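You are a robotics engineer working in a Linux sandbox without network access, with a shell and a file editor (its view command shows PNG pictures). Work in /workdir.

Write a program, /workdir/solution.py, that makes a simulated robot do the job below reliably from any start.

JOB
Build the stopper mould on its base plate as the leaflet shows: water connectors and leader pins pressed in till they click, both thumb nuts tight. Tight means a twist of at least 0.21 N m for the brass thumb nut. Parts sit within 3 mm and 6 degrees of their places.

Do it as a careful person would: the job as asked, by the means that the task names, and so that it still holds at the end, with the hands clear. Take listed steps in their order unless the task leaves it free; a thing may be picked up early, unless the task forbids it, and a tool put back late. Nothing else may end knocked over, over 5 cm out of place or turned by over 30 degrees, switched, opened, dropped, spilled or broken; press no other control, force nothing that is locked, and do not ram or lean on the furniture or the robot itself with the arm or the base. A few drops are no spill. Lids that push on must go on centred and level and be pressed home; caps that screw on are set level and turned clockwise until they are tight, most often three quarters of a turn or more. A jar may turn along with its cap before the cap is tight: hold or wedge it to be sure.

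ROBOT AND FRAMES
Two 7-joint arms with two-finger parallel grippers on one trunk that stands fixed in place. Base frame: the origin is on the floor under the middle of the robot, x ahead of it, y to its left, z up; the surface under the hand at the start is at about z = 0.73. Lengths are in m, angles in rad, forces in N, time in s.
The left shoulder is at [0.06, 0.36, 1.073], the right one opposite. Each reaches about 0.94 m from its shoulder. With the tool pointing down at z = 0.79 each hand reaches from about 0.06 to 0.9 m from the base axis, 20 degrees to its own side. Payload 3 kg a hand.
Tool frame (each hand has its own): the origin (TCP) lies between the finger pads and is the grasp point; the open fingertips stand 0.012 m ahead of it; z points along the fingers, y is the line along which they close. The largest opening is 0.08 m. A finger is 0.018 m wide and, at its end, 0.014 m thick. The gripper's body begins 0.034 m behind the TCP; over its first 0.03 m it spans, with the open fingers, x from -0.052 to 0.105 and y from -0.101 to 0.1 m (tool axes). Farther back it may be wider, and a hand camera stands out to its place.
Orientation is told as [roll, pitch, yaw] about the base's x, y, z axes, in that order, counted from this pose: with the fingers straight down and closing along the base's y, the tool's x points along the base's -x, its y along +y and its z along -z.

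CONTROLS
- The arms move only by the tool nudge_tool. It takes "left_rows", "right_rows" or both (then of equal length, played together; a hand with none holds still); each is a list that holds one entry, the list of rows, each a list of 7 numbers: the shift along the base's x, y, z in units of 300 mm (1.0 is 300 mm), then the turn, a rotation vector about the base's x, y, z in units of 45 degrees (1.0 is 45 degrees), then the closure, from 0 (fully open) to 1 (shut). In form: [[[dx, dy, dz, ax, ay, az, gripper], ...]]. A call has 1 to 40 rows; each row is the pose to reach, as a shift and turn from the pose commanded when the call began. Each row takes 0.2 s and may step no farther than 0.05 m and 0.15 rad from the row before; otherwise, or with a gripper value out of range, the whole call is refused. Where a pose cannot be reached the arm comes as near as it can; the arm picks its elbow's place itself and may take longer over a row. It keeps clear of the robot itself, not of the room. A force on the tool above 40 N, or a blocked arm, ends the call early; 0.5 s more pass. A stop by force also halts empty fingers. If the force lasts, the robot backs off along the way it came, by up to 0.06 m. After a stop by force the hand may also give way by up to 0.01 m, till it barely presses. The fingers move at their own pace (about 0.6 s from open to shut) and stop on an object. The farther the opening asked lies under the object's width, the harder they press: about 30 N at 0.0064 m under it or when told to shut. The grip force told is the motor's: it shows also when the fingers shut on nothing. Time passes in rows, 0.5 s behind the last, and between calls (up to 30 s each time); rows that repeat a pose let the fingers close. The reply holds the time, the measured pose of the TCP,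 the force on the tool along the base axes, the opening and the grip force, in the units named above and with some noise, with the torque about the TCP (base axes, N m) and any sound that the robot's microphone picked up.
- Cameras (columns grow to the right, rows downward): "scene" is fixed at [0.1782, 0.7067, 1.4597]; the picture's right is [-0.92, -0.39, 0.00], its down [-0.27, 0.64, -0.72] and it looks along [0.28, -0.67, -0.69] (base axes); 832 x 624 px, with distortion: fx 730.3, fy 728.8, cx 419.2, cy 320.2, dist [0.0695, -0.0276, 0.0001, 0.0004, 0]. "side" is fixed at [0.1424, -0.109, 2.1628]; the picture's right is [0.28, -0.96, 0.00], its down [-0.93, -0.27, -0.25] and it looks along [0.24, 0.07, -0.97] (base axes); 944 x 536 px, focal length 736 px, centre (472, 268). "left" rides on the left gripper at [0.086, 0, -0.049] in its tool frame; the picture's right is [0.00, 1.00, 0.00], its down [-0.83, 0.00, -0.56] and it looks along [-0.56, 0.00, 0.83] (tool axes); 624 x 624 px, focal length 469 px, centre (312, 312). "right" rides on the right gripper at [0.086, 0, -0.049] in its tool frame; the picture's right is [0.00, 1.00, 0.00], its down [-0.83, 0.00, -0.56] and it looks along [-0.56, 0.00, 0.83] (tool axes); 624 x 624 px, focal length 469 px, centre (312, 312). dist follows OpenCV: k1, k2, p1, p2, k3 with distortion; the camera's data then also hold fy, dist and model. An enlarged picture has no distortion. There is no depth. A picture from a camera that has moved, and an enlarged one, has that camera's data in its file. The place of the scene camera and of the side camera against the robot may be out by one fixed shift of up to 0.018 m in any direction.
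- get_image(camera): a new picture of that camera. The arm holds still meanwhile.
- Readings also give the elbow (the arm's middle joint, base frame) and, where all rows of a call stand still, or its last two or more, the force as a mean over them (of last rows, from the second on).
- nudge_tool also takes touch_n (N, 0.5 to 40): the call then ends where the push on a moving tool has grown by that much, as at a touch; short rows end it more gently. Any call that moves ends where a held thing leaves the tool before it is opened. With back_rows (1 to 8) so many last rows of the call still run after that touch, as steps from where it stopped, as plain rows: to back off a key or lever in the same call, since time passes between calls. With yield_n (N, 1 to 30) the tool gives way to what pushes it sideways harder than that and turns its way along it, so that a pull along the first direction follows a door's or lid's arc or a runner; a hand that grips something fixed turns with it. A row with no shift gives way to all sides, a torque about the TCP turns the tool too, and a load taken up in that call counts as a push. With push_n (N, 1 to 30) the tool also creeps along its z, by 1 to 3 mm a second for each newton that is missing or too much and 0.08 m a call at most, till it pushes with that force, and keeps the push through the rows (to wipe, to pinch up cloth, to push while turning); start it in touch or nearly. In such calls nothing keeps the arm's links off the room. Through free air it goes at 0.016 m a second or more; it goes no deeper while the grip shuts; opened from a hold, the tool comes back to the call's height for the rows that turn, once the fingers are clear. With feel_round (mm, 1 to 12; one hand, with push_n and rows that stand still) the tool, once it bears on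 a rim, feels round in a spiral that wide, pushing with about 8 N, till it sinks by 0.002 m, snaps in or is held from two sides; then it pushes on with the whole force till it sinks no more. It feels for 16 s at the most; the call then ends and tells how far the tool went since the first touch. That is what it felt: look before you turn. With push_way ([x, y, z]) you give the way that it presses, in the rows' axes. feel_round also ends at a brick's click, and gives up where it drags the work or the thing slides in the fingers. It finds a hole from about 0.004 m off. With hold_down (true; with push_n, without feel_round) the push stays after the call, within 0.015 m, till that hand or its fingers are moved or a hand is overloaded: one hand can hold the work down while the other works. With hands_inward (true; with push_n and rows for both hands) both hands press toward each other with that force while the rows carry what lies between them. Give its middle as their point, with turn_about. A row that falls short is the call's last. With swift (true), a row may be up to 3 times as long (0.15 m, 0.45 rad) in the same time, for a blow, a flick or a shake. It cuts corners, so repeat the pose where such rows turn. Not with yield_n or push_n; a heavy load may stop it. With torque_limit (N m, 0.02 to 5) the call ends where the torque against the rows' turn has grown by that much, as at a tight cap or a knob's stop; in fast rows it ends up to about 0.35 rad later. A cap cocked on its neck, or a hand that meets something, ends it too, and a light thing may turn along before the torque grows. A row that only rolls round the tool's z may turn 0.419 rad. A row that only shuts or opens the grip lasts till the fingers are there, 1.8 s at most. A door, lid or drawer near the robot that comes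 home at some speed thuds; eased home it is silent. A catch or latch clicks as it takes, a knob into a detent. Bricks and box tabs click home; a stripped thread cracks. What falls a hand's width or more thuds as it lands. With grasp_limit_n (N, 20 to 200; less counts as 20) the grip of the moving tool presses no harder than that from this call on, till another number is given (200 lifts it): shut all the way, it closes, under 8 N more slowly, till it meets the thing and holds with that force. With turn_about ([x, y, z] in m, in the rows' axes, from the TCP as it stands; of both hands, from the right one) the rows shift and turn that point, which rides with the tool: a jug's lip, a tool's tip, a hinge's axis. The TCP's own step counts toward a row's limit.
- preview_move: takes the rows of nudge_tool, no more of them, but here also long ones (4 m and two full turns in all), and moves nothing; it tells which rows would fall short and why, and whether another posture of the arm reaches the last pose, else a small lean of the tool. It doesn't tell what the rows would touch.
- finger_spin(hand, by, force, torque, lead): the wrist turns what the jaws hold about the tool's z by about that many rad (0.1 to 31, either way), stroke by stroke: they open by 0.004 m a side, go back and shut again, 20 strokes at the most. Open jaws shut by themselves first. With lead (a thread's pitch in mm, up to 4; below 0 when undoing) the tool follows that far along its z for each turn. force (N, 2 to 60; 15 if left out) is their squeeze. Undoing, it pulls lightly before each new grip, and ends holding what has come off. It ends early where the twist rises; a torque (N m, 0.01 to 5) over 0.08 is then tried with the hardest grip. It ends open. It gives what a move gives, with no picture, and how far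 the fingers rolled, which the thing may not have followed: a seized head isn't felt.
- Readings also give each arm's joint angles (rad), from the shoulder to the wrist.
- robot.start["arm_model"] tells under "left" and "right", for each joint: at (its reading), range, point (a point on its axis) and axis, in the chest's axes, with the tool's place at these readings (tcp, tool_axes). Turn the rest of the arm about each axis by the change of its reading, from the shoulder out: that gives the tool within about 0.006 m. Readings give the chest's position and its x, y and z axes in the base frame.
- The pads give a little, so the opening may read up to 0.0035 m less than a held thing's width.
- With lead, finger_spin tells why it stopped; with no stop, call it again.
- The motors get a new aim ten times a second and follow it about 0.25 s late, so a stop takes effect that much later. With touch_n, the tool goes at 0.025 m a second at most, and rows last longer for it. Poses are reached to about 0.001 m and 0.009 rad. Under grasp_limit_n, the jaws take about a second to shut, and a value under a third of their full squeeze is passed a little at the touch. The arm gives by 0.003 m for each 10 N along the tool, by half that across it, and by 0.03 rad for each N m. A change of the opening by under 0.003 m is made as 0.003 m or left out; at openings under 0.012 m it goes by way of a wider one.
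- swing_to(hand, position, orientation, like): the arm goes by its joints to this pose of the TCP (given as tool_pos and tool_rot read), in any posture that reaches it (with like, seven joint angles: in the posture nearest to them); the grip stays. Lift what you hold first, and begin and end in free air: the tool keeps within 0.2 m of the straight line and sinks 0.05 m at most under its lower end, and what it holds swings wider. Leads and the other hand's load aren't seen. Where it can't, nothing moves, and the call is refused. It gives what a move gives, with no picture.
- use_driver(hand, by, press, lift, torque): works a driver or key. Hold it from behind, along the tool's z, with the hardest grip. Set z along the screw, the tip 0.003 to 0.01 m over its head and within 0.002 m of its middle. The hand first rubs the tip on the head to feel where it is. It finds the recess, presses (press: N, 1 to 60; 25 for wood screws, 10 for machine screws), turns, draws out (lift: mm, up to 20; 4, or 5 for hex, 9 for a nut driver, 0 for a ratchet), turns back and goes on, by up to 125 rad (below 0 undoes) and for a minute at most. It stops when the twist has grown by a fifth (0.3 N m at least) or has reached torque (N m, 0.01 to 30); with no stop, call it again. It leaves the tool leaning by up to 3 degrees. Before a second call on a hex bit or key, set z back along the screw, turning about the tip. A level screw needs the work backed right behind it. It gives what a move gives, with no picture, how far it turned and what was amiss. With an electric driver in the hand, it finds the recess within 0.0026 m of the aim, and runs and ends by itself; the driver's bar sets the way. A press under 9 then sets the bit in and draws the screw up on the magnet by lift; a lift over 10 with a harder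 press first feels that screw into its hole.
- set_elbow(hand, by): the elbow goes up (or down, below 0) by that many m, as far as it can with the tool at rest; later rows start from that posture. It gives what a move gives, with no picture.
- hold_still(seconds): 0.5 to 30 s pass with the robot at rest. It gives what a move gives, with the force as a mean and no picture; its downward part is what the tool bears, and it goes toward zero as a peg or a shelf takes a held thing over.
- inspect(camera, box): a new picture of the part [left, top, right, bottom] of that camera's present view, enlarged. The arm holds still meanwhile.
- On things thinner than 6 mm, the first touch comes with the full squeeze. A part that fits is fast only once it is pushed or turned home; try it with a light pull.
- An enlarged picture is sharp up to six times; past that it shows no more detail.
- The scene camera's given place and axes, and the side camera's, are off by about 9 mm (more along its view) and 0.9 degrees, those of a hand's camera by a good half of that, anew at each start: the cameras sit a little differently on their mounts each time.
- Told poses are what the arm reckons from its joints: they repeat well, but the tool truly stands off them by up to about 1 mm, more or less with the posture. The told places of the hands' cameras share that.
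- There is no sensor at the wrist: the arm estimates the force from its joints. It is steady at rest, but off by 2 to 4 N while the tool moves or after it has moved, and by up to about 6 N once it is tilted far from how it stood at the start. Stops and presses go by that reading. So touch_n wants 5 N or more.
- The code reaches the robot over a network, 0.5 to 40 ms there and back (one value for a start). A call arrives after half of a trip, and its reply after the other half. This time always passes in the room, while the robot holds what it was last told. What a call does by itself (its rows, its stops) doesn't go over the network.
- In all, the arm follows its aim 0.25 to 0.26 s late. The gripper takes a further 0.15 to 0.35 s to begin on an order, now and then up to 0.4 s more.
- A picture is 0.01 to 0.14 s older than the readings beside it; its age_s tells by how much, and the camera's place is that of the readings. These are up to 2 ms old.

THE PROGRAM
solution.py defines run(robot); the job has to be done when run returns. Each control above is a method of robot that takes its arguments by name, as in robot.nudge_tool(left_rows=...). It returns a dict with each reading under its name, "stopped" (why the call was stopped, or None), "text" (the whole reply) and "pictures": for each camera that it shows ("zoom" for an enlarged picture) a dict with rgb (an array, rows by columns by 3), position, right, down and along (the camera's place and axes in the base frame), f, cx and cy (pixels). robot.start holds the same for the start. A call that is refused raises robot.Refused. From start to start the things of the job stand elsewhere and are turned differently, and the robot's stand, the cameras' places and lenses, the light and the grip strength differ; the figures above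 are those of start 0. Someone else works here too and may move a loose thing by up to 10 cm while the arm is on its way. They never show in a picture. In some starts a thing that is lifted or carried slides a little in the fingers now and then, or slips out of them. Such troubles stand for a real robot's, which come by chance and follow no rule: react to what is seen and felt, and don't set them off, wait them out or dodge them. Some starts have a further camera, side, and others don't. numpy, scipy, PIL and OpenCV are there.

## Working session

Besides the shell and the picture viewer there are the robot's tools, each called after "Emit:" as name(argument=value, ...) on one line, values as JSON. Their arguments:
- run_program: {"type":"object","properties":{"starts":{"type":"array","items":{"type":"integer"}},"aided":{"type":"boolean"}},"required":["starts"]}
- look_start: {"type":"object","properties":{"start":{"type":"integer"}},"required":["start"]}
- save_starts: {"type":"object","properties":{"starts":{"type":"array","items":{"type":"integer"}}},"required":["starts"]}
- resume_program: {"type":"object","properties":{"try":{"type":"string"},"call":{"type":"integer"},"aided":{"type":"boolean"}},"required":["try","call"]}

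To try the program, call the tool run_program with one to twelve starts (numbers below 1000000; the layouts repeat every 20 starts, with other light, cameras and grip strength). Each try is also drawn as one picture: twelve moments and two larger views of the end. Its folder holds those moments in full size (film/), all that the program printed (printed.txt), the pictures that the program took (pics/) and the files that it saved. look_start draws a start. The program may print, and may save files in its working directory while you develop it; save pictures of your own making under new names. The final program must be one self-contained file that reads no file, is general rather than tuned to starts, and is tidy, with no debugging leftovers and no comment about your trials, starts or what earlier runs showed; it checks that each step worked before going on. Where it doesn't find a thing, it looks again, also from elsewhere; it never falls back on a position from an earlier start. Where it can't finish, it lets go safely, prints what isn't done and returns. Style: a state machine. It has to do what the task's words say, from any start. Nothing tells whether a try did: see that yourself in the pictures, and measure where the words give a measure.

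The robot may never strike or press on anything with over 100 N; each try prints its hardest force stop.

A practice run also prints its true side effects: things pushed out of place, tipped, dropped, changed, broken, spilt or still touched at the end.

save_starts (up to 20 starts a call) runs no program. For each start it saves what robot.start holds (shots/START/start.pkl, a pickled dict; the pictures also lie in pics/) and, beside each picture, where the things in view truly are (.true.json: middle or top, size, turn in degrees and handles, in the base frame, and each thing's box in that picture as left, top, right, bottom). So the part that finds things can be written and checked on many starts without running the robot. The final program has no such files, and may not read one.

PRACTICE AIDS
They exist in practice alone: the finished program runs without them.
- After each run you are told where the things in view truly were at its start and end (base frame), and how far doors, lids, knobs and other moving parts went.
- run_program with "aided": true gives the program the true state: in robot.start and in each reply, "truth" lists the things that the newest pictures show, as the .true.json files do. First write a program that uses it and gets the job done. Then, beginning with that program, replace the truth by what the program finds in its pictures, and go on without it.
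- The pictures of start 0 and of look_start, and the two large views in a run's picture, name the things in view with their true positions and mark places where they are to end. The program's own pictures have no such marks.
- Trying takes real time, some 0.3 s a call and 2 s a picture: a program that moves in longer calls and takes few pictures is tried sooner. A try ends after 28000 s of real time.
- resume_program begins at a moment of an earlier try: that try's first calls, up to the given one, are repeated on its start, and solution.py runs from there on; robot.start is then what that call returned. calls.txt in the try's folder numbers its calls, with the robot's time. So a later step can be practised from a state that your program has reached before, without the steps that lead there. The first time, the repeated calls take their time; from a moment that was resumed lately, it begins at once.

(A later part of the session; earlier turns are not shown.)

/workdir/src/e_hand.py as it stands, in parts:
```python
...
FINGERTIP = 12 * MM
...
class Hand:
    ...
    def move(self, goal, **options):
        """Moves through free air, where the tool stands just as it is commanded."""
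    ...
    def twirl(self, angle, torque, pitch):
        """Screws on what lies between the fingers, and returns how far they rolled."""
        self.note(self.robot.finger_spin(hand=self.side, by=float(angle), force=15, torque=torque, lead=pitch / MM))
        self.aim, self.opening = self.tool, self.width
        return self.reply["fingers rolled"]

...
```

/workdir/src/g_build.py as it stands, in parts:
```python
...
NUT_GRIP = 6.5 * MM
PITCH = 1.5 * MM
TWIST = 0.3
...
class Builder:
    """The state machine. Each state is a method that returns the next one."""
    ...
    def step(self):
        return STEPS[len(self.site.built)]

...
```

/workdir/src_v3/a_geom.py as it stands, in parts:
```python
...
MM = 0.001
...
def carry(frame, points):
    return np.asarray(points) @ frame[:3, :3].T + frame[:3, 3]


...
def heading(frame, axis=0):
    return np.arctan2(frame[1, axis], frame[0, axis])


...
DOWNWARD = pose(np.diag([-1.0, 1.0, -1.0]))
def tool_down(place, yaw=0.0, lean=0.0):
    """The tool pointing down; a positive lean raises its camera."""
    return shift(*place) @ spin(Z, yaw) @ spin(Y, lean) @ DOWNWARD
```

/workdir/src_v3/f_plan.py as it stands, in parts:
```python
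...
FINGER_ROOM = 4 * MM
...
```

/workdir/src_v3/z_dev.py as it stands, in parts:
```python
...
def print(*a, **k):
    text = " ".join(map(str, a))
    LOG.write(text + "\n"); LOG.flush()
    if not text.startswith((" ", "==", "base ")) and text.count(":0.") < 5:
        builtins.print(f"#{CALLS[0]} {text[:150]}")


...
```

```bash
cd /workdir && cat src/g_build.py
```

```text
# ---------------------------------------------------------------- the job

LOOKOUTS = ((0.36, 0.08), (0.36, -0.15), (0.36, 0.3), (0.55, 0.08), (0.55, -0.15), (0.25, 0.08))
CALIBRATION_VIEWS = (((-0.03, 0.06), 0, (25, 15)), ((0.03, -0.06), 0, (-10, 5, 20)), ((0, 0.02), 70, (10, 0)),
                     ((0, -0.03), -90, (-5, 5)), ((0, 0.03), -90, (30, 20)), ((0.02, 0), -165, (15, 5)))
SURVEY_STATIONS = ((0.06, 0.12, 10), (0.06, 0.38, 10), (-0.14, 0.38, 20), (-0.14, 0.12, 20))
CLOSE_VIEWS = (((50, 25, 0), (15, 0)), ((-50, -25, 110, -110), (15, 0)), ((0, 20, -20), (-10, 40)))
LOOK_GAP = 0.07
HOVER_GAP = 0.014
ASIDE_AIMS = np.array([(0, 0), (1.3, 0), (-1.3, 0), (0, 1.3), (0, -1.3), (2.6, 0), (-2.6, 0)])
FREE_RUN_ENDS = {"lay": 0.0, "press": 7.5 * MM, "screw": 11.5 * MM}
PRESS_STEP = 2.5 * MM
PRESS_FORCE = 30
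SEATED = 2.8 * MM
NUT_GRIP = 6.5 * MM
PITCH = 1.5 * MM
TWIST = 0.3
ATTEMPTS = 10


class Builder:
    """The state machine. Each state is a method that returns the next one."""

    def __init__(self, robot):
        self.robot = robot
        self.hands = [Hand(robot, side) for side in ("left", "right")]
        self.site = self.planner = None
        self.thing = self.taking = self.placing = None
        self.carrier = self.held = self.rest = None
        self.moving_aside = self.over_place = self.fast = False
        self.last_seen = self.left_to_go = None
        self.attempts = self.choices = self.misses = self.surveys = 0
        self.further_looks, self.candidates = [self.survey], []

    def run(self, state):
        while state is not None:
            try:
                checkpoint(self, state)  # DEV
                state = state()
            except (Trouble, self.robot.Refused) as trouble:
                print(f"{state.__name__}: {trouble}")
                state = self.recover

    @property
    def step(self):
        return STEPS[len(self.site.built)]

    # ------------------------------------------------------------ getting about

    def other(self, hand):
        return self.hands[hand is self.hands[0]]

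    def park(self, hand):
        if gap(hand.aim, hand.home)[0] > 0.01:
            if self.site is not None:
                self.rise(hand, self.site.cruise(hand.aim, hand.home))
            hand.swing(hand.home)

    def rise(self, hand, height):
        if hand.aim[2, 3] < height - 0.01:
            hand.move(raised(hand.aim, height))

    def travel(self, hand, goal, posture=None, hang=0.0):
        """Goes up, across and comes to rest above a goal."""
        self.park(self.other(hand))
        height = self.site.cruise(hand.aim, goal, hang)
        self.rise(hand, height)
        hand.swing(raised(goal, height), posture)

    def glance(self, hand, tools, *zoom):
        """A picture from the first of some poses that the arm reaches with ease, or None."""
        if hand.opening < WIDEST:
            hand.grip(WIDEST)
        for tool in tools:
            posture = hand.arm.solve(tool)
            if posture is not None and hand.arm.strain(posture) < 2.5:
                try:
                    hand.swing(tool, posture)
                    return hand.look(*zoom)
                except Trouble as trouble:
                    print(trouble)
        return None

    def close_views(self, thing):
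        """Enlarged pictures of a thing from above whatever stands near: from two sides, or three if it went astray."""
        hand = self.hand_at(thing.middle)
        views = []
        for yaws, leans in CLOSE_VIEWS[:2 if self.site.area is None else 3]:
            tools = [looking_at(thing.middle, distance, yaw * DEG, lean * DEG)
                     for yaw in yaws for lean in leans for distance in (0.3, 0.35, 0.4, 0.45)]
            views.append(self.glance(hand, (tool for tool in tools if tool[2, 3] > self.site.cruise(hand.aim, tool) - 0.01),
                                     thing.middle, thing.kind.shape.half.max() + 0.025))
        return [view for view in views if view]

    def hand_at(self, point):
        """The hand on a point's side, raised and with the other one out of its way."""
        hand = self.hands[int(point[1] < min(self.site.base[1, 3], 0.1))]
        self.park(self.other(hand))
        self.rise(hand, self.site.level + CRUISE)
        return hand

    def glance_down(self, hand, x, y, height, lean=20):
        return self.glance(hand, [camera_at(np.array([x, y, height]), 0, (lean + more) * DEG)
                                  for more in (0, -10, 10, -20)])

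    # ------------------------------------------------------------ states: finding things

    def locate_base(self):
        """Finds the base plate and, from it, how each camera sits on its hand."""
        base = None
        for x, y in LOOKOUTS:
            hand = self.hands[y < 0]
            self.park(self.other(hand))
            view = self.glance_down(hand, x, y, 1.2 - 0.03 * self.attempts)
            base = view and find_ports(view, 0.746)
            if base is not None:
                break
        else:
            raise Trouble("the base plate is not to be seen")
        middle = carry(base, Y * Assembly.SLAB[1][1, 3])
        views = {}
        for hand in self.hands:
            self.park(self.other(hand))
            found = [self.glance(hand, [looking_at(middle + [x, y * hand.sign, 0], 0.31 + 0.02 * self.attempts,
                                                   yaw * hand.sign * DEG, lean * DEG) for lean in leans])
                     for (x, y), yaw, leans in CALIBRATION_VIEWS]
            views[hand] = [view for view in found if view]
        result = calibrate(views, base)
        if result is None:
            raise Trouble("too few pictures show the base plate clearly")
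        self.site = Site(result[0])
        self.last_seen = self.site.slab.middle
        self.planner = Planner(self.site, self.hands)
        for hand, mount in result[1].items():
            hand.mount = mount
        return self.survey

    def survey(self):
        """Looks over the whole bench, and maps the parts and whatever else stands there."""
        site = self.site
        x, y = site.base[:2, 3] + 0.06 * min(self.surveys, 1) * np.array([np.cos(self.surveys), np.sin(2 * self.surveys)])
        pairs = []
        for hand in sorted(self.hands, key=lambda each: gap(each.aim, each.home)[0] < 0.01):
            self.park(self.other(hand))
            self.rise(hand, site.level + CRUISE)
            for dx, dy, lean in SURVEY_STATIONS:
                pair = [self.glance_down(hand, x + dx + step, y + (dy + step) * hand.sign, site.level + 0.36, lean)
                        for step in (0, 0.04)]
                pairs.append([view for view in pair if view])
                if self.surveys == 0 and pair[1]:
                    site.stations.append(Station(hand, hand.aim, pair[1]))
        site.update(sum(pairs, []), upset=self.surveys > 0)
        if self.surveys == 0:
            for pair in pairs:
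                if len(pair) == 2:
                    site.add_clutter(relief(*pair, site.level, site.solids()))
        self.surveys += 1
        return self.examine

    def revisit(self, stations):
        """Takes pictures of the first survey again, to see what has changed."""
        seen = []
        for station in sorted(stations, key=lambda each: (gap(each.hand.aim, each.hand.home)[0] < 0.01, each.hand.side)):
            self.park(self.other(station.hand))
            self.rise(station.hand, self.site.level + CRUISE)
            view = self.glance(station.hand, [station.tool])
            seen += [(view, station.view)] if view else []
        if seen:
            views, earlier = zip(*seen)
            self.site.update(views, True, earlier)
        return self.examine

    def search(self):
        """Looks again around the place where something was moved or went amiss."""
        self.further_looks, self.candidates = [self.search_wide, self.survey], []
        spot = np.r_[self.last_seen[:2], self.site.level]
        return self.revisit(sorted(self.site.stations, key=lambda each: np.linalg.norm(
            each.view.project(spot) - each.view.centre + [0, 60]))[:3])

    def search_wide(self):
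        return self.revisit(self.site.stations)

    def examine(self):
        """Follows up the leads with close pictures, till all parts are found or only poor leads are left."""
        site, poor = self.site, []
        while leads := site.next_leads():
            if poor.count(leads[0].kind) < 3 + self.attempts / 2:
                others = solids_near(site.solids(), leads[0].middle)
                views = [view.apart_from(others) for view in self.close_views(leads[0])]
                thing = locate(leads, views, others, site.level)
                thing.score *= site.trust(thing) * (1 if len(views) > 1 else 0.8)
                dev_view("exam", views[0], [(thing.kind.shape, thing.frame)], f"{thing.kind.name} lead {leads[0].score:.2f} score {thing.score:.2f} at {thing.middle * 1e3} rise {thing.frame[2, 2]:.2f} moved {(thing.middle - leads[0].middle) * 1e3}") if views else None  # DEV
                if thing.score > CLEAR:
                    site.admit(thing)
                else:
                    poor.append(thing.kind)
                    self.candidates.append(thing)
                    site.blanks += leads[:1] * int(thing.score < PLAUSIBLE)
        needed = SURE if self.further_looks else max(SURE - 0.04 * (self.attempts + 1), PLAUSIBLE)
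        for thing in sorted(self.candidates, key=by_score, reverse=True):
            if thing.score > needed:
                site.admit(thing)
        if site.area is None:
            site.area = cv2.convexHull(np.vstack([thing.footprint() for thing in site.known]))[:, 0]
        dev_survey(self, None)  # DEV
        return self.further_looks.pop(0) if site.missing and self.further_looks else self.choose

    # ------------------------------------------------------------ states: getting hold of a part

    def choose(self):
        """Chooses the part for the next step and how to handle it."""
        self.choices += 1
        if len(self.site.built) == len(STEPS) or self.choices > 2 * ATTEMPTS:
            return self.finish
        things = [thing for thing in self.site.things if thing.kind is self.step.kind]
        if not things:
            raise Trouble(f"no {self.step.kind.name} is to be seen")
        (stances, _), self.thing = min(((self.planner.plan(thing), thing) for thing in things),
                                       key=lambda option: option[0][1])
        early = self.planner.foresight() if self.attempts < ATTEMPTS / 2 else None
        self.moving_aside = early is not None or stances is None
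        if self.moving_aside:
            self.thing, stances = early or self.planner.clearing(things) or (self.thing, None)
        self.last_seen = self.thing.middle
        if stances is None:
            return self.shove
        self.taking, self.placing = stances
        return self.take

    def shove(self):
        """Pushes a part that the fingers cannot get round along the bench."""
        thing = self.thing
        stance, way = self.planner.shoving(thing) or (None, None)
        if stance is None:
            self.site.doubt(thing)
            raise Trouble(f"there is no way to take the {thing.kind.name}")
        hand, above = stance.hand, shift(z=LOOK_GAP) @ stance.tool
        with self.site.risking(hand, stance.tool):
            self.travel(hand, above, stance.posture)
            hand.opening = 0.0
            hand.move(above)
            self.site.doubt(thing)
            hand.move(stance.tool, stride=5 * MM, touch_n=8)
            hand.move(shift(*way) @ stance.tool, stride=5 * MM, touch_n=15)
        hand.move(shift(*LOOK_GAP * Z - SHOVE_GAP * unit(way)) @ hand.aim, stride=0.01)
        self.last_seen = thing.middle + way
        return self.search

    def sight(self, hand):
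        """Looks at the chosen part from close by, and returns how its pose is to be corrected."""
        thing = self.thing
        view = hand.look(thing.middle, thing.kind.shape.half.max() + 0.015) if thing.lies else hand.look()
        others = solids_near(self.site.solids(thing), thing.middle)
        seen = faced(settle_around(thing, [view], others), [view], others)
        dev_view("take", view, [(thing.kind.shape, seen.frame)], f"score {seen.score:.2f} edges {support(thing.kind.shape, seen.frame, [view], 0.6 * MM, others, True)[0]:.2f} moved {(seen.middle - thing.middle) * 1e3} turn {gap(seen.frame, thing.frame)[1] / DEG:.1f}")  # DEV
        needed = PLAUSIBLE if gap(seen.frame, thing.frame)[0] < 2.5 * MM else SURE
        if support(thing.kind.shape, seen.frame, [view], 0.6 * MM, others, even=True)[0] < needed:
            self.site.doubt(thing)
            raise Trouble(f"the {thing.kind.name} is not where it was")
        return seen.frame @ inverse(thing.frame)

    def take(self):
        """Looks at the part from close by, grips it and lifts it."""
        thing, stance = self.thing, self.taking
        hand, above, inward = stance.hand, shift(z=LOOK_GAP) @ stance.tool, self.planner.inward(thing, stance)
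        with self.site.risking(hand, stance.tool):
            self.travel(hand, above, stance.posture)
            hand.opening = stance.hold.opening + 0.02 * (stance.hold.opening < WIDEST - 0.02)
            hand.move(above)
        change = self.sight(hand)
        thing.frame, tool = change @ thing.frame, change @ stance.tool
        if np.greater(gap(tool, stance.tool), (5 * MM, 8 * DEG)).any():
            return self.choose
        hand.opening = stance.hold.opening
        with self.site.risking(hand, tool):
            hand.move(shift(z=LOOK_GAP - 0.01) @ tool)
            self.site.doubt(thing)
            hand.move(tool, stride=5 * MM, touch_n=8)
            hand.grip(0)
            if hand.width < 2 * MM and thing.score < SURE:
                self.site.phantoms.append(thing)
            self.check_grip(hand, stance.hold)
            self.held, self.rest = inverse(hand.tool) @ change @ stance.frame, change @ stance.frame
            hand.move(shift(z=0.03) @ hand.aim, stride=5 * MM, touch_n=20)
        self.carrier = hand
        for tool in inward:
            hand.move(change @ tool, stride=0.02)
        self.check_grip(hand, stance.hold)
        return self.set_aside if self.moving_aside else self.carry_over if thing.stands else self.hand_over

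    def check_grip(self, hand, hold):
        """A part taken askew, to be moved aside, may straighten between the pads."""
        least = 4 * MM if self.moving_aside and self.thing.lies else hold.width - 4.5 * MM
        if not least < hand.width < hold.width + 2 * MM:
            raise Trouble(f"the {hand.side} hand does not hold the {self.thing.kind.name} as it should")

    @property
    def hang(self):
        """How far the held part may reach below the tool."""
        return np.linalg.norm(carry(self.held, self.thing.kind.shape.corners(0)) * [0.3, 0.3, 1], axis=1).max()

    def find_held(self, views, others=()):
        """Finds how the part sits in the fingers, and returns its pose."""
        tool, shape = self.carrier.tool, self.thing.kind.shape
        found = find_in_fingers(shape, tool @ self.held, tool, views, others)
        if found is None:
            raise Trouble(f"the {self.thing.kind.name} is not to be made out between the fingers")
        self.held = inverse(tool) @ found
        return found

    def release(self, hold):
        """Lets go and draws the fingers up."""
        hand, self.carrier = self.carrier, None
        self.site.leads.clear()
        hand.grip(hand.width + 2 * hold.slack + MM)
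        hand.move(shift(z=LOOK_GAP) @ hand.aim, stride=0.01)

    def set_aside(self):
        """Sets the part down on a free spot."""
        hand, thing = self.carrier, Thing(self.thing.kind, self.rest)
        stance = self.placing if self.moving_aside else self.planner.resting(
            thing, Hold(inverse(self.held), hand.width), hand)
        if stance is None:
            raise Trouble(f"there is no room to set the {thing.kind.name} down")
        self.travel(hand, stance.tool, stance.posture, self.hang)
        self.last_seen, self.over_place = stance.frame[:3, 3], False
        hand.move(shift(z=0.04) @ stance.tool)
        hand.glide(stance.tool, stride=2 * MM, touch_n=6)
        self.check_grip(hand, stance.hold)
        self.release(stance.hold)
        self.site.things.append(Thing(thing.kind, stance.frame, SURE))
        return self.search

    def hand_over(self):
        """Passes a part that did not stand upright to the other hand, which takes it by its top."""
        giver, taker, hold = self.carrier, self.placing.hand, self.placing.hold
        turn = meeting_turn(self.thing.kind, self.taking.hold, hold)
        meeting = self.planner.meeting(giver, inverse(self.held), taker, turn @ hold.tool)
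        self.travel(giver, meeting @ inverse(self.held), hang=self.hang)
        self.check_grip(giver, self.taking.hold)
        taker.opening = hold.opening + 4 * MM
        taker.swing(meeting @ turn @ hold.tool @ shift(z=-0.15))
        taker.move(taker.aim @ shift(z=0.1))
        frame = self.find_held([taker.look(), giver.look()]) @ turn
        taker.move(frame @ hold.tool @ shift(z=-0.035))
        taker.move(frame @ hold.tool, stride=4 * MM, touch_n=8)
        taker.grip(0)
        self.check_grip(taker, hold)
        self.carrier, self.held, self.rest = taker, inverse(taker.tool) @ frame, pose()
        giver.grip(self.taking.hold.opening + 4 * MM)
        giver.move(giver.aim @ shift(z=-0.12))
        self.check_grip(taker, hold)
        return self.carry_over

    # ------------------------------------------------------------ states: putting a part in

    def hover(self, tool):
        """The pose above a placing one at which the part is a little over what guides it."""
        mouth = self.site.base[2, 3] + self.step.mouth * MM
        return shift(z=mouth + HOVER_GAP - (tool @ self.held)[2, 3]) @ tool

    def carry_over(self):
        """Brings the part over its place."""
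        hand, stance = self.carrier, self.placing
        hover = self.hover(stance.tool)
        self.travel(hand, hover, stance.posture, self.hang + 0.03)
        self.over_place = True
        if not hand.glide(hover, stride=5 * MM, touch_n=8):
            hand.back_off(Z * 0.02)
        self.check_grip(hand, stance.hold)
        return self.insert

    def insert(self):
        """Lines the part up by sight and lowers it. After a miss it aims a little to one side."""
        site, step, hand, stance = self.site, self.step, self.carrier, self.placing
        view = hand.look()
        tall = [(shape, frame) for shape, frame in site.mould() if shape.height > 0.06]
        found = self.find_held([view], tall)
        if np.greater(gap(inverse(self.held), stance.hold.tool), (4 * MM, 4 * DEG)).any():
            stance = self.planner.placings(step, Hold(inverse(self.held), stance.hold.width), site.cloud()).get(hand)
            if stance is None:
                return self.set_aside
            self.placing = stance
            if gap(stance.tool, hand.aim)[1] > 15 * DEG:
                return self.carry_over
        base = site.base if isinstance(step.kind.shape, Block) else site.base_in(view, step, found)
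        aside = spin(Z, heading(hand.aim))[:3, :2] @ ASIDE_AIMS[self.misses % len(ASIDE_AIMS)] * MM
        goal = shift(*aside) @ base @ inverse(site.base) @ stance.frame @ inverse(self.held)
        hand.move(self.hover(goal))
        hand.glide(shift(z=FREE_RUN_ENDS[step.finish] - MM) @ goal, stride=3 * MM, touch_n=10)
        self.check_grip(hand, stance.hold)
        self.left_to_go = hand.tool[2, 3] - goal[2, 3]
        print(f"    short {self.left_to_go * 1e3:.1f}")  # DEV
        if self.left_to_go < FREE_RUN_ENDS[step.finish] + 2 * MM:
            return self.press if step.finish == "press" else self.let_go
        self.misses += 1
        hand.move(self.hover(hand.aim), stride=5 * MM)
        if self.misses % len(ASIDE_AIMS) == 0:
            raise Trouble(f"the {step.kind.name} does not go in")
        return self.insert

    def press(self):
        """Presses the part in till it clicks. The arm's give makes the force; its sideways give is made up for."""
        hand = self.carrier
        start, idle = hand.tool[:3, 3], hand.force[2]
        inward = unit((hand.arm.points[0] - start) * [1, 1, 0])
        for _ in range(10):
            stray = (hand.tool[:3, 3] - start) * [1, 1, 0]
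            hand.glide(shift(*PRESS_STEP * (0.15 * inward - Z) - stray) @ hand.aim, stride=MM, pause=2)
            self.fast = self.fast or hand.heard("snap", "click")
            print(f"    press {(hand.tool[:3, 3] - start) * 1e3} F={hand.force}")  # DEV
            if hand.reply["stopped"] or hand.force[2] - idle > (10 if self.fast else PRESS_FORCE):
                break
        hand.ease()
        return self.let_go

    def let_go(self):
        self.release(self.placing.hold)
        return self.check

    def screw(self):
        """Runs the nut down its rod and tightens it, with the fingertips just above the leader pins."""
        hand, shape = self.placing.hand, self.step.kind.shape
        home = carry(self.site.base @ self.step.place, Z * (shape.height + FINGERTIP - NUT_GRIP))

        def above(height, like):
            return tool_down(home + Z * height, heading(like @ DOWNWARD))

        if np.linalg.norm((hand.aim[:3, 3] - home)[:2]) > 0.01:
            self.travel(hand, above(0, self.placing.tool), self.placing.posture)
        hand.opening = 2 * shape.half[0] + 3 * FINGER_ROOM
        hand.move(above(0.04, hand.aim))
        for _ in range(12):
            hand.move(above(self.left_to_go, hand.aim), stride=5 * MM, touch_n=8)
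            angle = np.clip(2 * np.pi * self.left_to_go / PITCH + 2, 5, 16)
            self.left_to_go = max(self.left_to_go - PITCH * hand.twirl(angle, TWIST, PITCH) / (2 * np.pi), 0)
            self.fast = "twist" in (hand.reply["stopped"] or "")
            if self.fast:
                break
        else:
            raise Trouble("the thumb nut does not come tight")
        hand.move(shift(z=LOOK_GAP) @ hand.aim)
        return self.check

    def tap(self):
        """Presses down the high end of a plate that is cocked on its guides."""
        stance, hand = self.placing, self.placing.hand
        above = shift(z=self.left_to_go + 0.03) @ stance.tool
        self.travel(hand, above, stance.posture)
        hand.opening = 0.0
        hand.move(above)
        hand.glide(shift(z=-8 * MM) @ stance.tool, stride=4 * MM, touch_n=20)
        self.site.setbacks.append((hand, stance.tool))
        hand.back_off(Z * LOOK_GAP)
        return self.check

    def seating(self, highest):
        """The part at its place and its height above it, from another side too if the first look leaves doubt."""
        site, step, hand = self.site, self.step, self.placing.hand
        found, height = site.seating(step, hand.look())
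        for yaw in (40, -40):
            if found.score < SURE or height > highest or not found.stands:
                self.rise(hand, site.level + CRUISE)
                target = carry(site.base @ step.place, Z * step.kind.shape.half)
                view = self.glance(hand, [looking_at(target, 0.26, yaw * DEG, lean * DEG) for lean in (-10, 5)])
                if view is not None:
                    found, height = max((found, height), site.seating(step, view), key=lambda option: option[0].score)
        return found, height

    def check(self):
        """Sees whether the part sits at its place. One that is pressed must have clicked, a nut must have come tight."""
        site, step = self.site, self.step
        clicked, loose = step.finish == "press" and self.fast, step.finish != "lay" and not self.fast
        self.over_place = self.fast = False
        found, height = self.seating(SEATED + loose * FREE_RUN_ENDS[step.finish])
        self.last_seen = found.middle
        if found.score < PLAUSIBLE:
            raise Trouble(f"the {step.kind.name} is not at its place")
        if clicked or found.stands and height < SEATED and not loose:
            site.built.append(step)
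            site.setbacks.clear()
            self.attempts = self.choices = self.misses = 0
            return self.choose
        started = step.finish == "screw" and height < SEATED + FREE_RUN_ENDS["screw"]
        self.attempts += not (started and loose)
        if self.attempts > ATTEMPTS:
            return self.finish
        self.left_to_go = max(height, 0)
        if started:
            self.over_place = True
            return self.screw
        cocked = isinstance(step.kind.shape, Block) and SEATED < height < (step.mouth - step.z - 6) * MM
        if cocked and self.attempts <= ATTEMPTS / 2 and (stance := self.planner.tapping(found, step)):
            self.placing, self.over_place = stance, True
            return self.tap
        print(f"check: the {step.kind.name} " + (f"is not home, at {height / MM:.0f} mm" if found.stands else "is upside down"))
        site.things.append(Thing(step.kind, found.straightened().frame, found.score))
        return self.choose if step.finish == "press" else self.search

    # ------------------------------------------------------------ states: trouble and the end

    def recover(self):
        """Frees the hands after a trouble, and goes on from what they then hold."""
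        self.attempts += 1
        if self.attempts > ATTEMPTS:
            return self.finish
        if self.site is None:
            return self.locate_base
        if self.carrier is not None:
            self.carrier.grip(0)
            if self.carrier.width < 2 * MM:
                self.last_seen, self.carrier = self.carrier.tool[:3, 3], None
        for hand in self.hands:
            if hand is not self.carrier:
                hand.withdraw()
        if self.carrier is None:
            return self.check if self.over_place else self.search
        if self.moving_aside or self.attempts % 2 == 0:
            return self.set_aside
        return self.carry_over if self.carrier is self.placing.hand else self.hand_over

    def finish(self):
        """Puts down what is still held, takes the hands away and tells how far the job got."""
        if self.carrier is not None:
            with contextlib.suppress(Trouble, self.robot.Refused):
                self.set_aside()
        for hand in sorted(self.hands, key=lambda each: each.tool[2, 3]):
            with contextlib.suppress(Trouble, self.robot.Refused):
                if hand is self.carrier:
                    hand.withdraw()
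                self.park(hand)
        undone = STEPS[len(self.site.built) if self.site else 0:]
        print("Not done: " + ", ".join(step.kind.name for step in undone) if undone else "The mould is built.")
        return None


def run(robot):
    builder = Builder(robot)
    builder.run(builder.locate_base)
```

```bash
cd /workdir && cat src/e_hand.py && cat build.py verify.sh && cat src/z_dev.py
```

```text
# ---------------------------------------------------------------- hands

CAMERA = pose(rotation(Y * -34.26 * DEG) @ rotation(Z * 90 * DEG), (0.0859, 0, -0.0485))
WIDEST = 0.08
FINGERTIP = 12 * MM
FINGER = Block((23, 27, 47))
BODY_BOXES = np.array([[(-21, -102, -50), (21, 102, -34)], [(-32, -103, -115), (32, 103, -44)],
                       [(-53, -18, -115), (-27, 18, -47)], [(75, -14, -90), (114, 14, -49)],
                       [(32, -14, -115), (85, 14, -72)], [(-60, -60, -300), (60, 60, -108)]]) * MM
FINGER_BOXES = np.array([[(-9, 0, 5), (9, 15, 12)], [(-9.5, 0, -5), (9.5, 18, 5)],
                         [(-10, 0, -18), (10, 22, -5)], [(-11, 0, -34), (11, 27, -18)]]) * MM


class Trouble(Exception):
    """A step did not go as it should."""


def hand_boxes(opening):
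    """The hand as boxes in the tool's frame, each given by two opposite corners."""
    finger = FINGER_BOXES + Y * opening / 2
    return np.vstack([BODY_BOXES, finger, finger * [1, -1, 1]])


def lowest_corners(tool, opening):
    """The heights of the lowest corner of the hand's body, and of its fingers."""
    heights = tool[2, 3] + (hand_boxes(opening) * tool[2, :3]).min(axis=1).sum(axis=1)
    return np.array([heights[:len(BODY_BOXES)].min(), heights[len(BODY_BOXES):].min()])


def raised(frame, height):
    return shift(z=max(height - frame[2, 3], 0)) @ frame


def camera_at(place, yaw, lean):
    """The tool's pose that brings its camera to a place."""
    tool = tool_down((0, 0, 0), yaw, lean)
    return shift(*place - (tool @ CAMERA)[:3, 3]) @ tool


def looking_at(target, distance, yaw, lean):
    """The tool's pose whose camera faces a target from a distance."""
    return camera_at(target - distance * (tool_down((0, 0, 0), yaw, lean) @ CAMERA)[:3, 2], yaw, lean)


class Hand:
    """One arm with its gripper and camera. 'aim' is the pose last commanded, 'tool' the measured one."""

    def __init__(self, robot, side):
        self.robot, self.side = robot, side
        self.sign = 1 if side == "left" else -1
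        self.arm = Kinematics(robot.start["arm_model"][side], np.array(robot.start["chest position"]))
        self.home = tool_down((0.40, 0.62 * self.sign, 1.1))
        self.mount, self.white = pose(), None
        self.note(robot.start)
        self.aim, self.opening = self.tool, WIDEST

    def note(self, reply):
        def reading(name):
            return np.array(reply[f"{self.side}_{name}"])

        self.reply = reply
        self.tool = pose(Rotation.from_euler("xyz", reading("tool_rot")).as_matrix(), reading("tool_pos")) @ DOWNWARD
        self.joints, self.force, self.width = reading("joint angles"), reading("force"), float(reading("grip_width"))

    def heard(self, *sounds):
        return any(sound in str(self.reply.get("heard")) for sound in sounds)

    def arrive(self, reply, goal):
        """Takes in the reply to a move and tells whether it got there."""
        self.note(reply)
        distance, angle = gap(self.tool, goal)
        self.aim = self.tool if reply["stopped"] else goal
        return not reply["stopped"] and distance < 4 * MM and angle < 0.06

    def glide(self, goal, stride=0.04, pause=0, **options):
        """Moves straight to a pose, by rows of a given length."""
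        distance, angle = gap(goal, self.aim)
        count = int(min(np.ceil(max(distance / stride, angle / 0.12, 1)), 40 - pause))
        move = np.r_[(goal[:3, 3] - self.aim[:3, 3]) / 0.3,
                     rotation_vector(goal[:3, :3] @ self.aim[:3, :3].T) / (np.pi / 4)]
        rows = [[*(move * min(row / count, 1)).tolist(), float(1 - self.opening / WIDEST)]
                for row in range(1, count + pause + 1)]
        return self.arrive(self.robot.nudge_tool(**{f"{self.side}_rows": [rows]}, **options), goal)

    def move(self, goal, **options):
        """Moves through free air, where the tool stands just as it is commanded."""
        for _ in range(2):
            if self.glide(goal, **options):
                return
            self.aim = self.tool
            if self.reply["stopped"]:
                break
        raise Trouble(f"the {self.side} hand was held up ({self.reply['stopped'] or 'out of reach'})")

    def ease(self):
        """Takes the load off the tool by commanding it to where it is."""
        if gap(self.aim, self.tool)[0] > MM:
            self.glide(self.tool, stride=5 * MM)

    def back_off(self, way):
        """Draws away from a contact."""
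        self.ease()
        self.glide(shift(*way) @ self.aim, stride=0.01)
        self.aim = self.tool

    def grip(self, opening):
        self.opening = min(opening, WIDEST)
        self.glide(self.aim, pause=1)

    def withdraw(self):
        """Eases the fingers off whatever they touch and draws them back."""
        if gap(self.aim, self.home)[0] > 0.01:
            self.grip(max(self.opening, self.width + 0.008))
            self.back_off(-0.07 * self.tool[:3, 2])

    def twirl(self, angle, torque, pitch):
        """Screws on what lies between the fingers, and returns how far they rolled."""
        self.note(self.robot.finger_spin(hand=self.side, by=float(angle), force=15, torque=torque, lead=pitch / MM))
        self.aim, self.opening = self.tool, self.width
        return self.reply["fingers rolled"]

    def swing(self, goal, posture=None, retry=True):
        """Goes to a pose by the joints, through free air; where that is refused, straight for half of the way."""
        posture = self.arm.solve(goal) if posture is None else self.arm.follow(goal, posture)
        if posture is None:
            raise Trouble(f"the {self.side} arm has no posture for a pose")
        orientation = Rotation.from_matrix((goal @ DOWNWARD)[:3, :3]).as_euler("xyz")
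        try:
            reply = self.robot.swing_to(hand=self.side, position=goal[:3, 3].tolist(),
                                        orientation=orientation.tolist(), like=posture.tolist())
        except self.robot.Refused as refusal:
            if not retry:
                raise Trouble(f"the {self.side} arm could not swing ({refusal})") from refusal
            halfway = self.arm.forward((self.joints + posture) / 2)[0]
            self.move(pose(halfway[:3, :3], (self.aim[:3, 3] + goal[:3, 3]) / 2))
            self.swing(goal, posture, retry=False)
            return
        if not self.arrive(reply, goal):
            self.aim = self.tool
            raise Trouble(f"the {self.side} arm's swing was cut short ({reply['stopped']})")

    def picture(self, target=None, radius=None):
        """A picture as it comes, enlarged around a target if one is given."""
        if target is None:
            return self.robot.get_image(camera=self.side)["pictures"][self.side]
        local = carry(inverse(self.tool @ CAMERA @ self.mount), target)
        half = np.clip(469 * radius / local[2], 60, 311)
        middle = np.clip(312 + 469 * local[:2] / local[2], half, 624 - half)
        box = np.r_[middle - half, middle + half].astype(int).tolist()
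        return self.robot.inspect(camera=self.side, box=box)["pictures"]["zoom"]

    def look(self, target=None, radius=None):
        picture = self.picture(target, radius)
        if self.white is None:
            pixels = picture["rgb"][:450].reshape(-1, 3) + 1.0
            self.white = np.median(pixels / pixels.mean(axis=1, keepdims=True), axis=0)
        fingers = [(FINGER, self.tool @ shift(0, side * (self.width / 2 + FINGER.half[1] + MM), -34 * MM))
                   for side in (1, -1)]
        return View(picture, self.mount, self.white, fingers)
"""build.py final | dev [stop=N] [resume=runs/X/state_NNNN_name.pkl] [extra=file]"""
import sys,base64,os,re
mode=sys.argv[1]; o=dict(a.split('=') for a in sys.argv[2:])
src=''.join(open(f'/workdir/src/{f}.py').read() for f in ('a_geom','kin','b_shapes','c_vision','d_find','e_hand','f_plan','g_build'))
if mode=='final':
    src=''.join(l for l in src.splitlines(True) if not l.rstrip().endswith('# DEV'))
else:
    src+=open('/workdir/src/z_dev.py').read()+f"\nSTOP_AT={o.get('stop')}\n"
    if 'resume' in o:
        m=re.search(r'state_(\d+)_(\w+)\.pkl',o['resume'])
        src+=f"RESUME=({base64.b64encode(open(o['resume'],'rb').read())!r},{int(m[1])},{o.get('state',m[2])!r},{os.path.abspath(os.path.dirname(o['resume']))!r})\n"
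    else: src+="RESUME=None\n"
    if 'extra' in o: src+=open(o['extra']).read()
open('/workdir/solution.py','w').write(src); compile(src,'solution.py','exec'); print(len(src.splitlines()),'lines')
#!/bin/bash
# verify.sh batch : clicks and nut stops
for d in runs/$1_*; do echo "$(basename $d) snaps=$(grep -c "heard': 'snap" $d/log.txt) twist=$(grep -i "finger_spin" $d/log.txt | grep -ci "twist") spins=$(grep -c finger_spin $d/log.txt) grip=$(grep -o ' g=[0-9.]*' $d/log.txt | cut -c4- | sort -n | tail -1) heard: $(grep -o "heard': '[a-z ]*" $d/log.txt | cut -c10- | sort | uniq -c | tr -s ' \n' ' ')"; done


# ---------------------------------------------------------------- development only
import pickle, time, io, base64
np.set_printoptions(precision=2, suppress=True, linewidth=170)
SHARED = {k.name: k for k in (*PARTS, PIN_RACK, LONG_RACK, BASE_PLATE)}
SHARED.update({f"step{i}": s for i, s in enumerate(STEPS)})
CALLS = [0]
REFS = {}


class Spy:
    def __init__(self, robot):
        self.robot, self.start, self.Refused = robot, robot.start, robot.Refused

    def __getattr__(self, name):
        def call(**kw):
            CALLS[0] += 1
            r = getattr(self.robot, name)(**kw)
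            self.last = r
            extra = {k: v for k, v in r.items() if not k.startswith(("left_", "right_", "chest", "text", "pictures", "truth", "time_s", "stopped")) and "joints allow" not in k and "stops so far" not in k}
            opts = {k: v for k, v in kw.items() if k in ("touch_n", "push_n", "feel_round", "by", "torque", "torque_limit", "yield_n")}
            h = kw.get("hand") or ("left" if "left_rows" in kw else "right")
            if name not in ("get_image", "inspect") and (opts or extra or r.get("stopped") or abs(r[h + "_gripper_force"] - getattr(Spy, h, 0)) > 8):
                print(f"    #{CALLS[0]} t={r['time_s']:.0f} {name} {h} {opts} z={r[h + '_tool_pos'][2]} F={r[h + '_force']} w={r[h + '_grip_width']} g={r[h + '_gripper_force']}", (r.get("stopped") or "").split("hand): ")[-1].replace("the force on the tool changed by as much as was asked", "TOUCH@").split("@")[0][:90], extra or "")
            if name not in ("get_image", "inspect"):
                setattr(Spy, h, r[h + "_gripper_force"])
            return r
        return call


class Saver(pickle.Pickler):
    def persistent_id(self, obj):
        if isinstance(obj, Spy):
            return "robot"
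        if isinstance(obj, View):
            if id(obj) not in REFS:
                REFS[id(obj)] = len(REFS)
                with open(f"ref_{REFS[id(obj)]}.pkl", "wb") as f:
                    pickle.dump({k: v for k, v in obj.__dict__.items() if k not in ("heeded", "screens")}, f)
            return f"view:{REFS[id(obj)]}"
        if isinstance(obj, (Kind, Step)):
            return next(k for k, v in SHARED.items() if v is obj)
        if isinstance(obj, type) and obj.__name__ in globals() and obj.__module__ == Kind.__module__:
            return "class:" + obj.__name__
        return None


def restore(data, robot, folder):
    class Loader(pickle.Unpickler):
        def persistent_load(self, key):
            if key.startswith("view:"):
                view = View.__new__(View)
                view.__dict__.update(pickle.load(open(f"{folder}/ref_{key[5:]}.pkl", "rb")), screens=[])
                if "image" in view.__dict__:
                    view.rgb, view.white = np.uint8(np.clip(view.__dict__.pop("image") / 1.1, 0, 255)), np.float32([1 / 1.1] * 3)
                view.heeded = np.full(view.rgb.shape[:2], 255, np.uint8)
                return view
            return robot if key == "robot" else globals()[key[6:]] if key.startswith("class:") else SHARED[key]
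    return Loader(io.BytesIO(data)).load()


def checkpoint(builder, state):
    name = state.__name__
    built = len(builder.site.built) if builder.site else -1
    if name == "choose" or name == "take":
        print(f"== #{CALLS[0]} {name} {built} {STEPS[built].kind.name if built < len(STEPS) else ''}" + (f" {builder.taking.hand.side}>{builder.placing.hand.side} aside={builder.moving_aside}" if name == "take" else "")) if name == "take" else None
    else:
        print(f"  - #{CALLS[0]} {name}")
    for hand in builder.hands:
        hand.reply = {k: v for k, v in hand.reply.items() if k not in ("pictures", "truth")}
    with open(f"state_{CALLS[0]:04d}_{name}.pkl", "wb") as f:
        Saver(f).dump(builder)
    if STOP_AT is not None and name == "choose" and built >= STOP_AT:
        raise StopIteration


def dev_view(tag, view, items, text, others=()):
    print(f"    #{CALLS[0]} {tag}: {text}")
    im = np.clip(view.image[..., ::-1], 0, 255).astype(np.uint8).copy()
    for shape, frame in items:
        for p in view.edges_of(shape, frame, others)[1]:
            cv2.circle(im, tuple(int(x * 16) for x in p), 10, (255, 0, 255), -1, cv2.LINE_AA, 4)
    cv2.imwrite(f"dev_{CALLS[0]:04d}_{tag}.jpg", im)


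def dev_masks(views):
    if len(views) < 9:
        cv2.imwrite(f"dev_{CALLS[0]:04d}_masks.jpg", np.hstack([np.clip(v.image[..., ::-1] * (0.35 + 0.65 / 255 * v.heeded[..., None]), 0, 255) for v in views[:3]]).astype(np.uint8))


def dev_survey(builder, pairs):
    site = builder.site
    print("base", site.base[:3, 3] * 1e3, heading(site.base) / DEG, "clutter", len(site.clutter))
    print(*[f"{''.join(w[0] for w in t.kind.name.split())}:{t.score:.2f}" for t in site.things])
    im = np.zeros((700, 450, 3), np.uint8)
    for pts, tint in ((site.clutter, (0.3, 0.6, 1)), (site.cloud()[len(site.clutter):], (1, 1, 0.5))):
        for p in pts[np.argsort(pts[:, 2])]:
            cv2.circle(im, (int((p[0] - site.base[0, 3] + 0.3) * 500), int(350 - (p[1] - site.base[1, 3]) * 500)), 2, [float(c * min(255, 60 + (p[2] - site.level) * 1200)) for c in tint], -1)
    cv2.imwrite("dev_map.jpg", im)


import builtins
LOG = open("log.txt", "w")


def print(*a, **k):
    text = " ".join(map(str, a))
    LOG.write(text + "\n"); LOG.flush()
    if not text.startswith((" ", "==", "base ")) and text.count(":0.") < 5:
        builtins.print(f"#{CALLS[0]} {text[:150]}")


def run(robot):
    spy = Spy(robot)
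    try:
        if RESUME is None:
            builder = Builder(spy)
            builder.run(builder.locate_base)
        else:
            CALLS[0] = RESUME[1]
            builder = restore(base64.b64decode(RESUME[0]), spy, RESUME[3])
            builder.run(getattr(builder, RESUME[2]))
    except StopIteration:
        pass
```

```bash
cd /workdir && ls runs | tail -30 && ls runs/029_start41 | head -80 && grep -n "finger_spin" runs/029_start41/calls.txt | head -30
```

```text
026_start36
026_start39
027_start21
027_start23
027_start25
027_start26
027_start28
027_start29
027_start36
027_start39
028_start20
028_start22
028_start24
028_start31
028_start32
028_start33
028_start35
028_start37
028_start38
028_start45
029_start40
029_start41
029_start42
029_start43
029_start44
029_start46
029_start47
029_start48
029_start49
029_start50
calls.txt
dev_0066_exam.jpg
dev_0070_exam.jpg
dev_0074_exam.jpg
dev_0081_exam.jpg
dev_0086_exam.jpg
dev_0091_exam.jpg
dev_0095_exam.jpg
dev_0099_exam.jpg
dev_0103_exam.jpg
dev_0107_exam.jpg
dev_0111_exam.jpg
dev_0116_exam.jpg
dev_0158_exam.jpg
dev_0164_exam.jpg
dev_0171_exam.jpg
dev_0174_take.jpg
dev_0184_held.jpg
dev_0193_held.jpg
dev_0206_check.jpg
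dev_0226_take.jpg
dev_0238_held.jpg
dev_0247_held.jpg
dev_0259_check.jpg
dev_0263_take.jpg
dev_0271_held.jpg
dev_0276_check.jpg
dev_0280_take.jpg
dev_0288_held.jpg
dev_0293_check.jpg
dev_0297_take.jpg
dev_0305_held.jpg
dev_0310_check.jpg
dev_0314_take.jpg
dev_0322_held.jpg
dev_0327_check.jpg
dev_0331_take.jpg
dev_0339_held.jpg
dev_0344_check.jpg
dev_0348_take.jpg
dev_0356_held.jpg
dev_0361_check.jpg
dev_0366_take.jpg
dev_0382_masks.jpg
dev_0389_exam.jpg
dev_0393_take.jpg
dev_0401_held.jpg
dev_0406_check.jpg
dev_0411_take.jpg
dev_0419_held.jpg
dev_0424_check.jpg
dev_0428_take.jpg
dev_0436_held.jpg
dev_0441_check.jpg
dev_0445_take.jpg
dev_0453_held.jpg
dev_0457_held.jpg
dev_0461_held.jpg
dev_0466_check.jpg
dev_0470_take.jpg
dev_0480_held.jpg
dev_0489_held.jpg
dev_0501_check.jpg
dev_0505_take.jpg
dev_0525_masks.jpg
dev_0531_exam.jpg
dev_0535_take.jpg
dev_0545_held.jpg
dev_0554_held.jpg
dev_0566_check.jpg
dev_0570_take.jpg
dev_0580_held.jpg
dev_0585_check.jpg
dev_0589_take.jpg
dev_0599_held.jpg
dev_0604_check.jpg
dev_0608_take.jpg
dev_0618_held.jpg
dev_0623_check.jpg
dev_0627_take.jpg
655:655 1191.2 s finger_spin
657:657 1256.0 s finger_spin
659:659 1295.3 s finger_spin
683:683 1395.7 s finger_spin
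685:685 1459.7 s finger_spin
687:687 1515.4 s finger_spin
689:689 1545.6 s finger_spin
691:691 1569.0 s finger_spin
693:693 1598.4 s finger_spin
695:695 1630.9 s finger_spin
697:697 1652.6 s finger_spin
699:699 1684.7 s finger_spin
701:701 1706.8 s finger_spin
703:703 1737.0 s finger_spin
705:705 1758.2 s finger_spin
711:711 1803.4 s finger_spin
713:713 1832.0 s finger_spin
```

```bash
cd /workdir && grep -n "finger_spin\|screw\|check" runs/029_start41/log.txt | tail -34 | cut -c1-330; sed -n 678,690p runs/029_start41/calls.txt; ls runs/029_start41/state_06[6-9]* runs/029_start41/state_07*
```

```text
375:    #623 check: score 0.85 shift [-0.01 -0.11 -0.06] tilt 0.7 base [-0.36  0.08  0.21]
389:  - #639 check
390:    #640 check: score 0.96 shift [ 0.25  0.04 -0.45] tilt 0.2 base [ 0.25 -0.43 -0.34]
404:  - #657 check
405:    #658 check: score 0.90 shift [-0.09 -0.2   9.61] tilt 0.5 base [-0.38  0.57  0.23]
406:  - #658 screw
408:    #661 t=1191 finger_spin right {'by': 16.0, 'torque': 0.3} z=0.8633 F=[1.5, 2.0, -0.6] w=0.0429 g=0.1  {'fingers rolled': 16.005, 'strokes': 7}
410:    #663 t=1256 finger_spin right {'by': 16.0, 'torque': 0.3} z=0.8585 F=[0.1, 1.1, -0.2] w=0.0429 g=0.1  {'fingers rolled': 16.005, 'strokes': 7}
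412:    #665 t=1295 finger_spin right {'by': 10.239223859087561, 'torque': 0.3} z=0.8579 F=[0.7, -0.1, -0.7] w=0.042 g=0.0 the twist at the wrist rose to the torque asked for {'fingers rolled': 6.912, 'strokes': 5}
413:  - #666 check
414:    #667 check: score 0.87 shift [-0.07 -0.1  -0.03] tilt 0.3 base [-0.2   0.36  0.02]
428:  - #685 check
429:    #686 check: score 0.88 shift [-0.04  0.17 10.54] tilt 1.1 base [ 0.3  -0.97 -0.09]
430:  - #686 screw
432:    #689 t=1396 finger_spin left {'by': 16.0, 'torque': 0.3} z=0.8642 F=[1.2, 0.2, 0.2] w=0.0418 g=0.1  {'fingers rolled': 16.005, 'strokes': 7}
434:    #691 t=1460 finger_spin left {'by': 16.0, 'torque': 0.3} z=0.8598 F=[-0.7, -0.1, -0.2] w=0.0418 g=0.0  {'fingers rolled': 16.005, 'strokes': 7}
436:    #693 t=1515 finger_spin left {'by': 14.134196829808271, 'torque': 0.3} z=0.8603 F=[0.8, -1.5, 0.5] w=0.0415 g=0.1  {'fingers rolled': 14.137, 'strokes': 6}
438:    #695 t=1546 finger_spin left {'by': 5.0, 'torque': 0.3} z=0.8591 F=[0.5, -0.7, 0.3] w=0.0429 g=0.0  {'fingers rolled': 4.992, 'strokes': 3}
440:    #697 t=1569 finger_spin left {'by': 5.0, 'torque': 0.3} z=0.8572 F=[0.5, -1.0, -0.1] w=0.0415 g=0.1  {'fingers rolled': 4.992, 'strokes': 3}
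442:    #699 t=1598 finger_spin left {'by': 5.0, 'torque': 0.3} z=0.8588 F=[-0.4, -1.0, -0.5] w=0.0429 g=0.0  {'fingers rolled': 4.992, 'strokes': 3}
444:    #701 t=1631 finger_spin left {'by': 5.0, 'torque': 0.3} z=0.8568 F=[0.7, -0.7, 0.5] w=0.0415 g=0.1  {'fingers rolled': 4.992, 'strokes': 4}
446:    #703 t=1653 finger_spin left {'by': 5.0, 'torque': 0.3} z=0.8582 F=[1.8, -1.2, -0.1] w=0.0429 g=0.0  {'fingers rolled': 4.992, 'strokes': 3}
448:    #705 t=1685 finger_spin left {'by': 5.0, 'torque': 0.3} z=0.8573 F=[-0.2, -2.1, -0.8] w=0.0415 g=0.1  {'fingers rolled': 4.992, 'strokes': 3}
450:    #707 t=1707 finger_spin left {'by': 5.0, 'torque': 0.3} z=0.8586 F=[0.9, -0.3, 1.0] w=0.0429 g=0.0  {'fingers rolled': 4.992, 'strokes': 3}
452:    #709 t=1737 finger_spin left {'by': 5.0, 'torque': 0.3} z=0.8588 F=[1.0, 0.2, -1.1] w=0.0423 g=0.1  {'fingers rolled': 4.992, 'strokes': 3}
454:    #711 t=1758 finger_spin left {'by': 5.0, 'torque': 0.3} z=0.8584 F=[1.2, -0.4, -0.1] w=0.0429 g=0.2  {'fingers rolled': 4.992, 'strokes': 3}
455:screw: the thumb nut does not come tight
457:  - #713 check
458:    #714 check: score 0.87 shift [-0.02 -0.07  0.47] tilt 0.8 base [-0.06 -0.16  0.3 ]
459:  - #714 screw
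461:    #717 t=1803 finger_spin left {'by': 5.0, 'torque': 0.3} z=0.859 F=[1.3, -0.9, -1.2] w=0.0423 g=0.1  {'fingers rolled': 4.992, 'strokes': 4}
463:    #719 t=1832 finger_spin left {'by': 5.0, 'torque': 0.3} z=0.8574 F=[0.7, 0.5, 0.1] w=0.0426 g=0.0 the twist at the wrist rose to the torque asked for {'fingers rolled': 1.972, 'strokes': 3}
464:  - #720 check
465:    #721 check: score 0.93 shift [ 0.07 -0.06  0.93] tilt 0.3 base [ 0.29 -0.32 -0.25]
678 1327.2 s nudge_tool
679 1329.1 s nudge_tool
680 1329.1 s get_image
681 1330.5 s nudge_tool
682 1332.3 s nudge_tool
683 1395.7 s finger_spin
684 1396.4 s nudge_tool
685 1459.7 s finger_spin
686 1460.5 s nudge_tool
687 1515.4 s finger_spin
688 1516.1 s nudge_tool
689 1545.6 s finger_spin
690 1546.3 s nudge_tool
runs/029_start41/state_0666_check.pkl
runs/029_start41/state_0667_choose.pkl
runs/029_start41/state_0667_take.pkl
runs/029_start41/state_0677_carry_over.pkl
runs/029_start41/state_0680_insert.pkl
runs/029_start41/state_0683_let_go.pkl
runs/029_start41/state_0685_check.pkl
runs/029_start41/state_0686_screw.pkl
runs/029_start41/state_0711_recover.pkl
runs/029_start41/state_0713_check.pkl
runs/029_start41/state_0714_screw.pkl
runs/029_start41/state_0720_check.pkl
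runs/029_start41/state_0721_choose.pkl
runs/029_start41/state_0721_finish.pkl
```

```bash
cd /workdir && cat > nutx.py <<'EOF'

def screw(self):
    hand, shape = self.placing.hand, self.step.kind.shape
    home = carry(self.site.base @ self.step.place, Z * (shape.height + FINGERTIP - NUT_GRIP))
    def above(height, like):
        return tool_down(home + Z * height, heading(like @ DOWNWARD))
    hand.opening = 2 * shape.half[0] + 3 * FINGER_ROOM
    hand.move(above(0.04, hand.aim))
    for i in range(9):
        hand.move(above(self.left_to_go, hand.aim), stride=5 * MM, touch_n=8)
        angle = np.clip(2 * np.pi * self.left_to_go / PITCH + 2, 5, 16)
        self.left_to_go = max(self.left_to_go - PITCH * hand.twirl(angle, TWIST, PITCH) / (2 * np.pi), 0)
        builtins.print(i, angle, [l for l in hand.reply["text"].splitlines() if not l.startswith(("right_", "chest", "left_joint", "left_elbow", "truth"))][:14] if i in (0, 3) else hand.reply["stopped"])
        r = self.robot.get_image(camera="scene")
        builtins.print("   ", [t for t in r.get("truth", []) if "nut" in str(t.get("name"))])
        if "twist" in (hand.reply["stopped"] or ""):
            break
    raise StopIteration
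Builder.screw = screw
EOF
python3 build.py dev resume=runs/029_start41/state_0686_screw.pkl extra=nutx.py
```

```text
2506 lines
```

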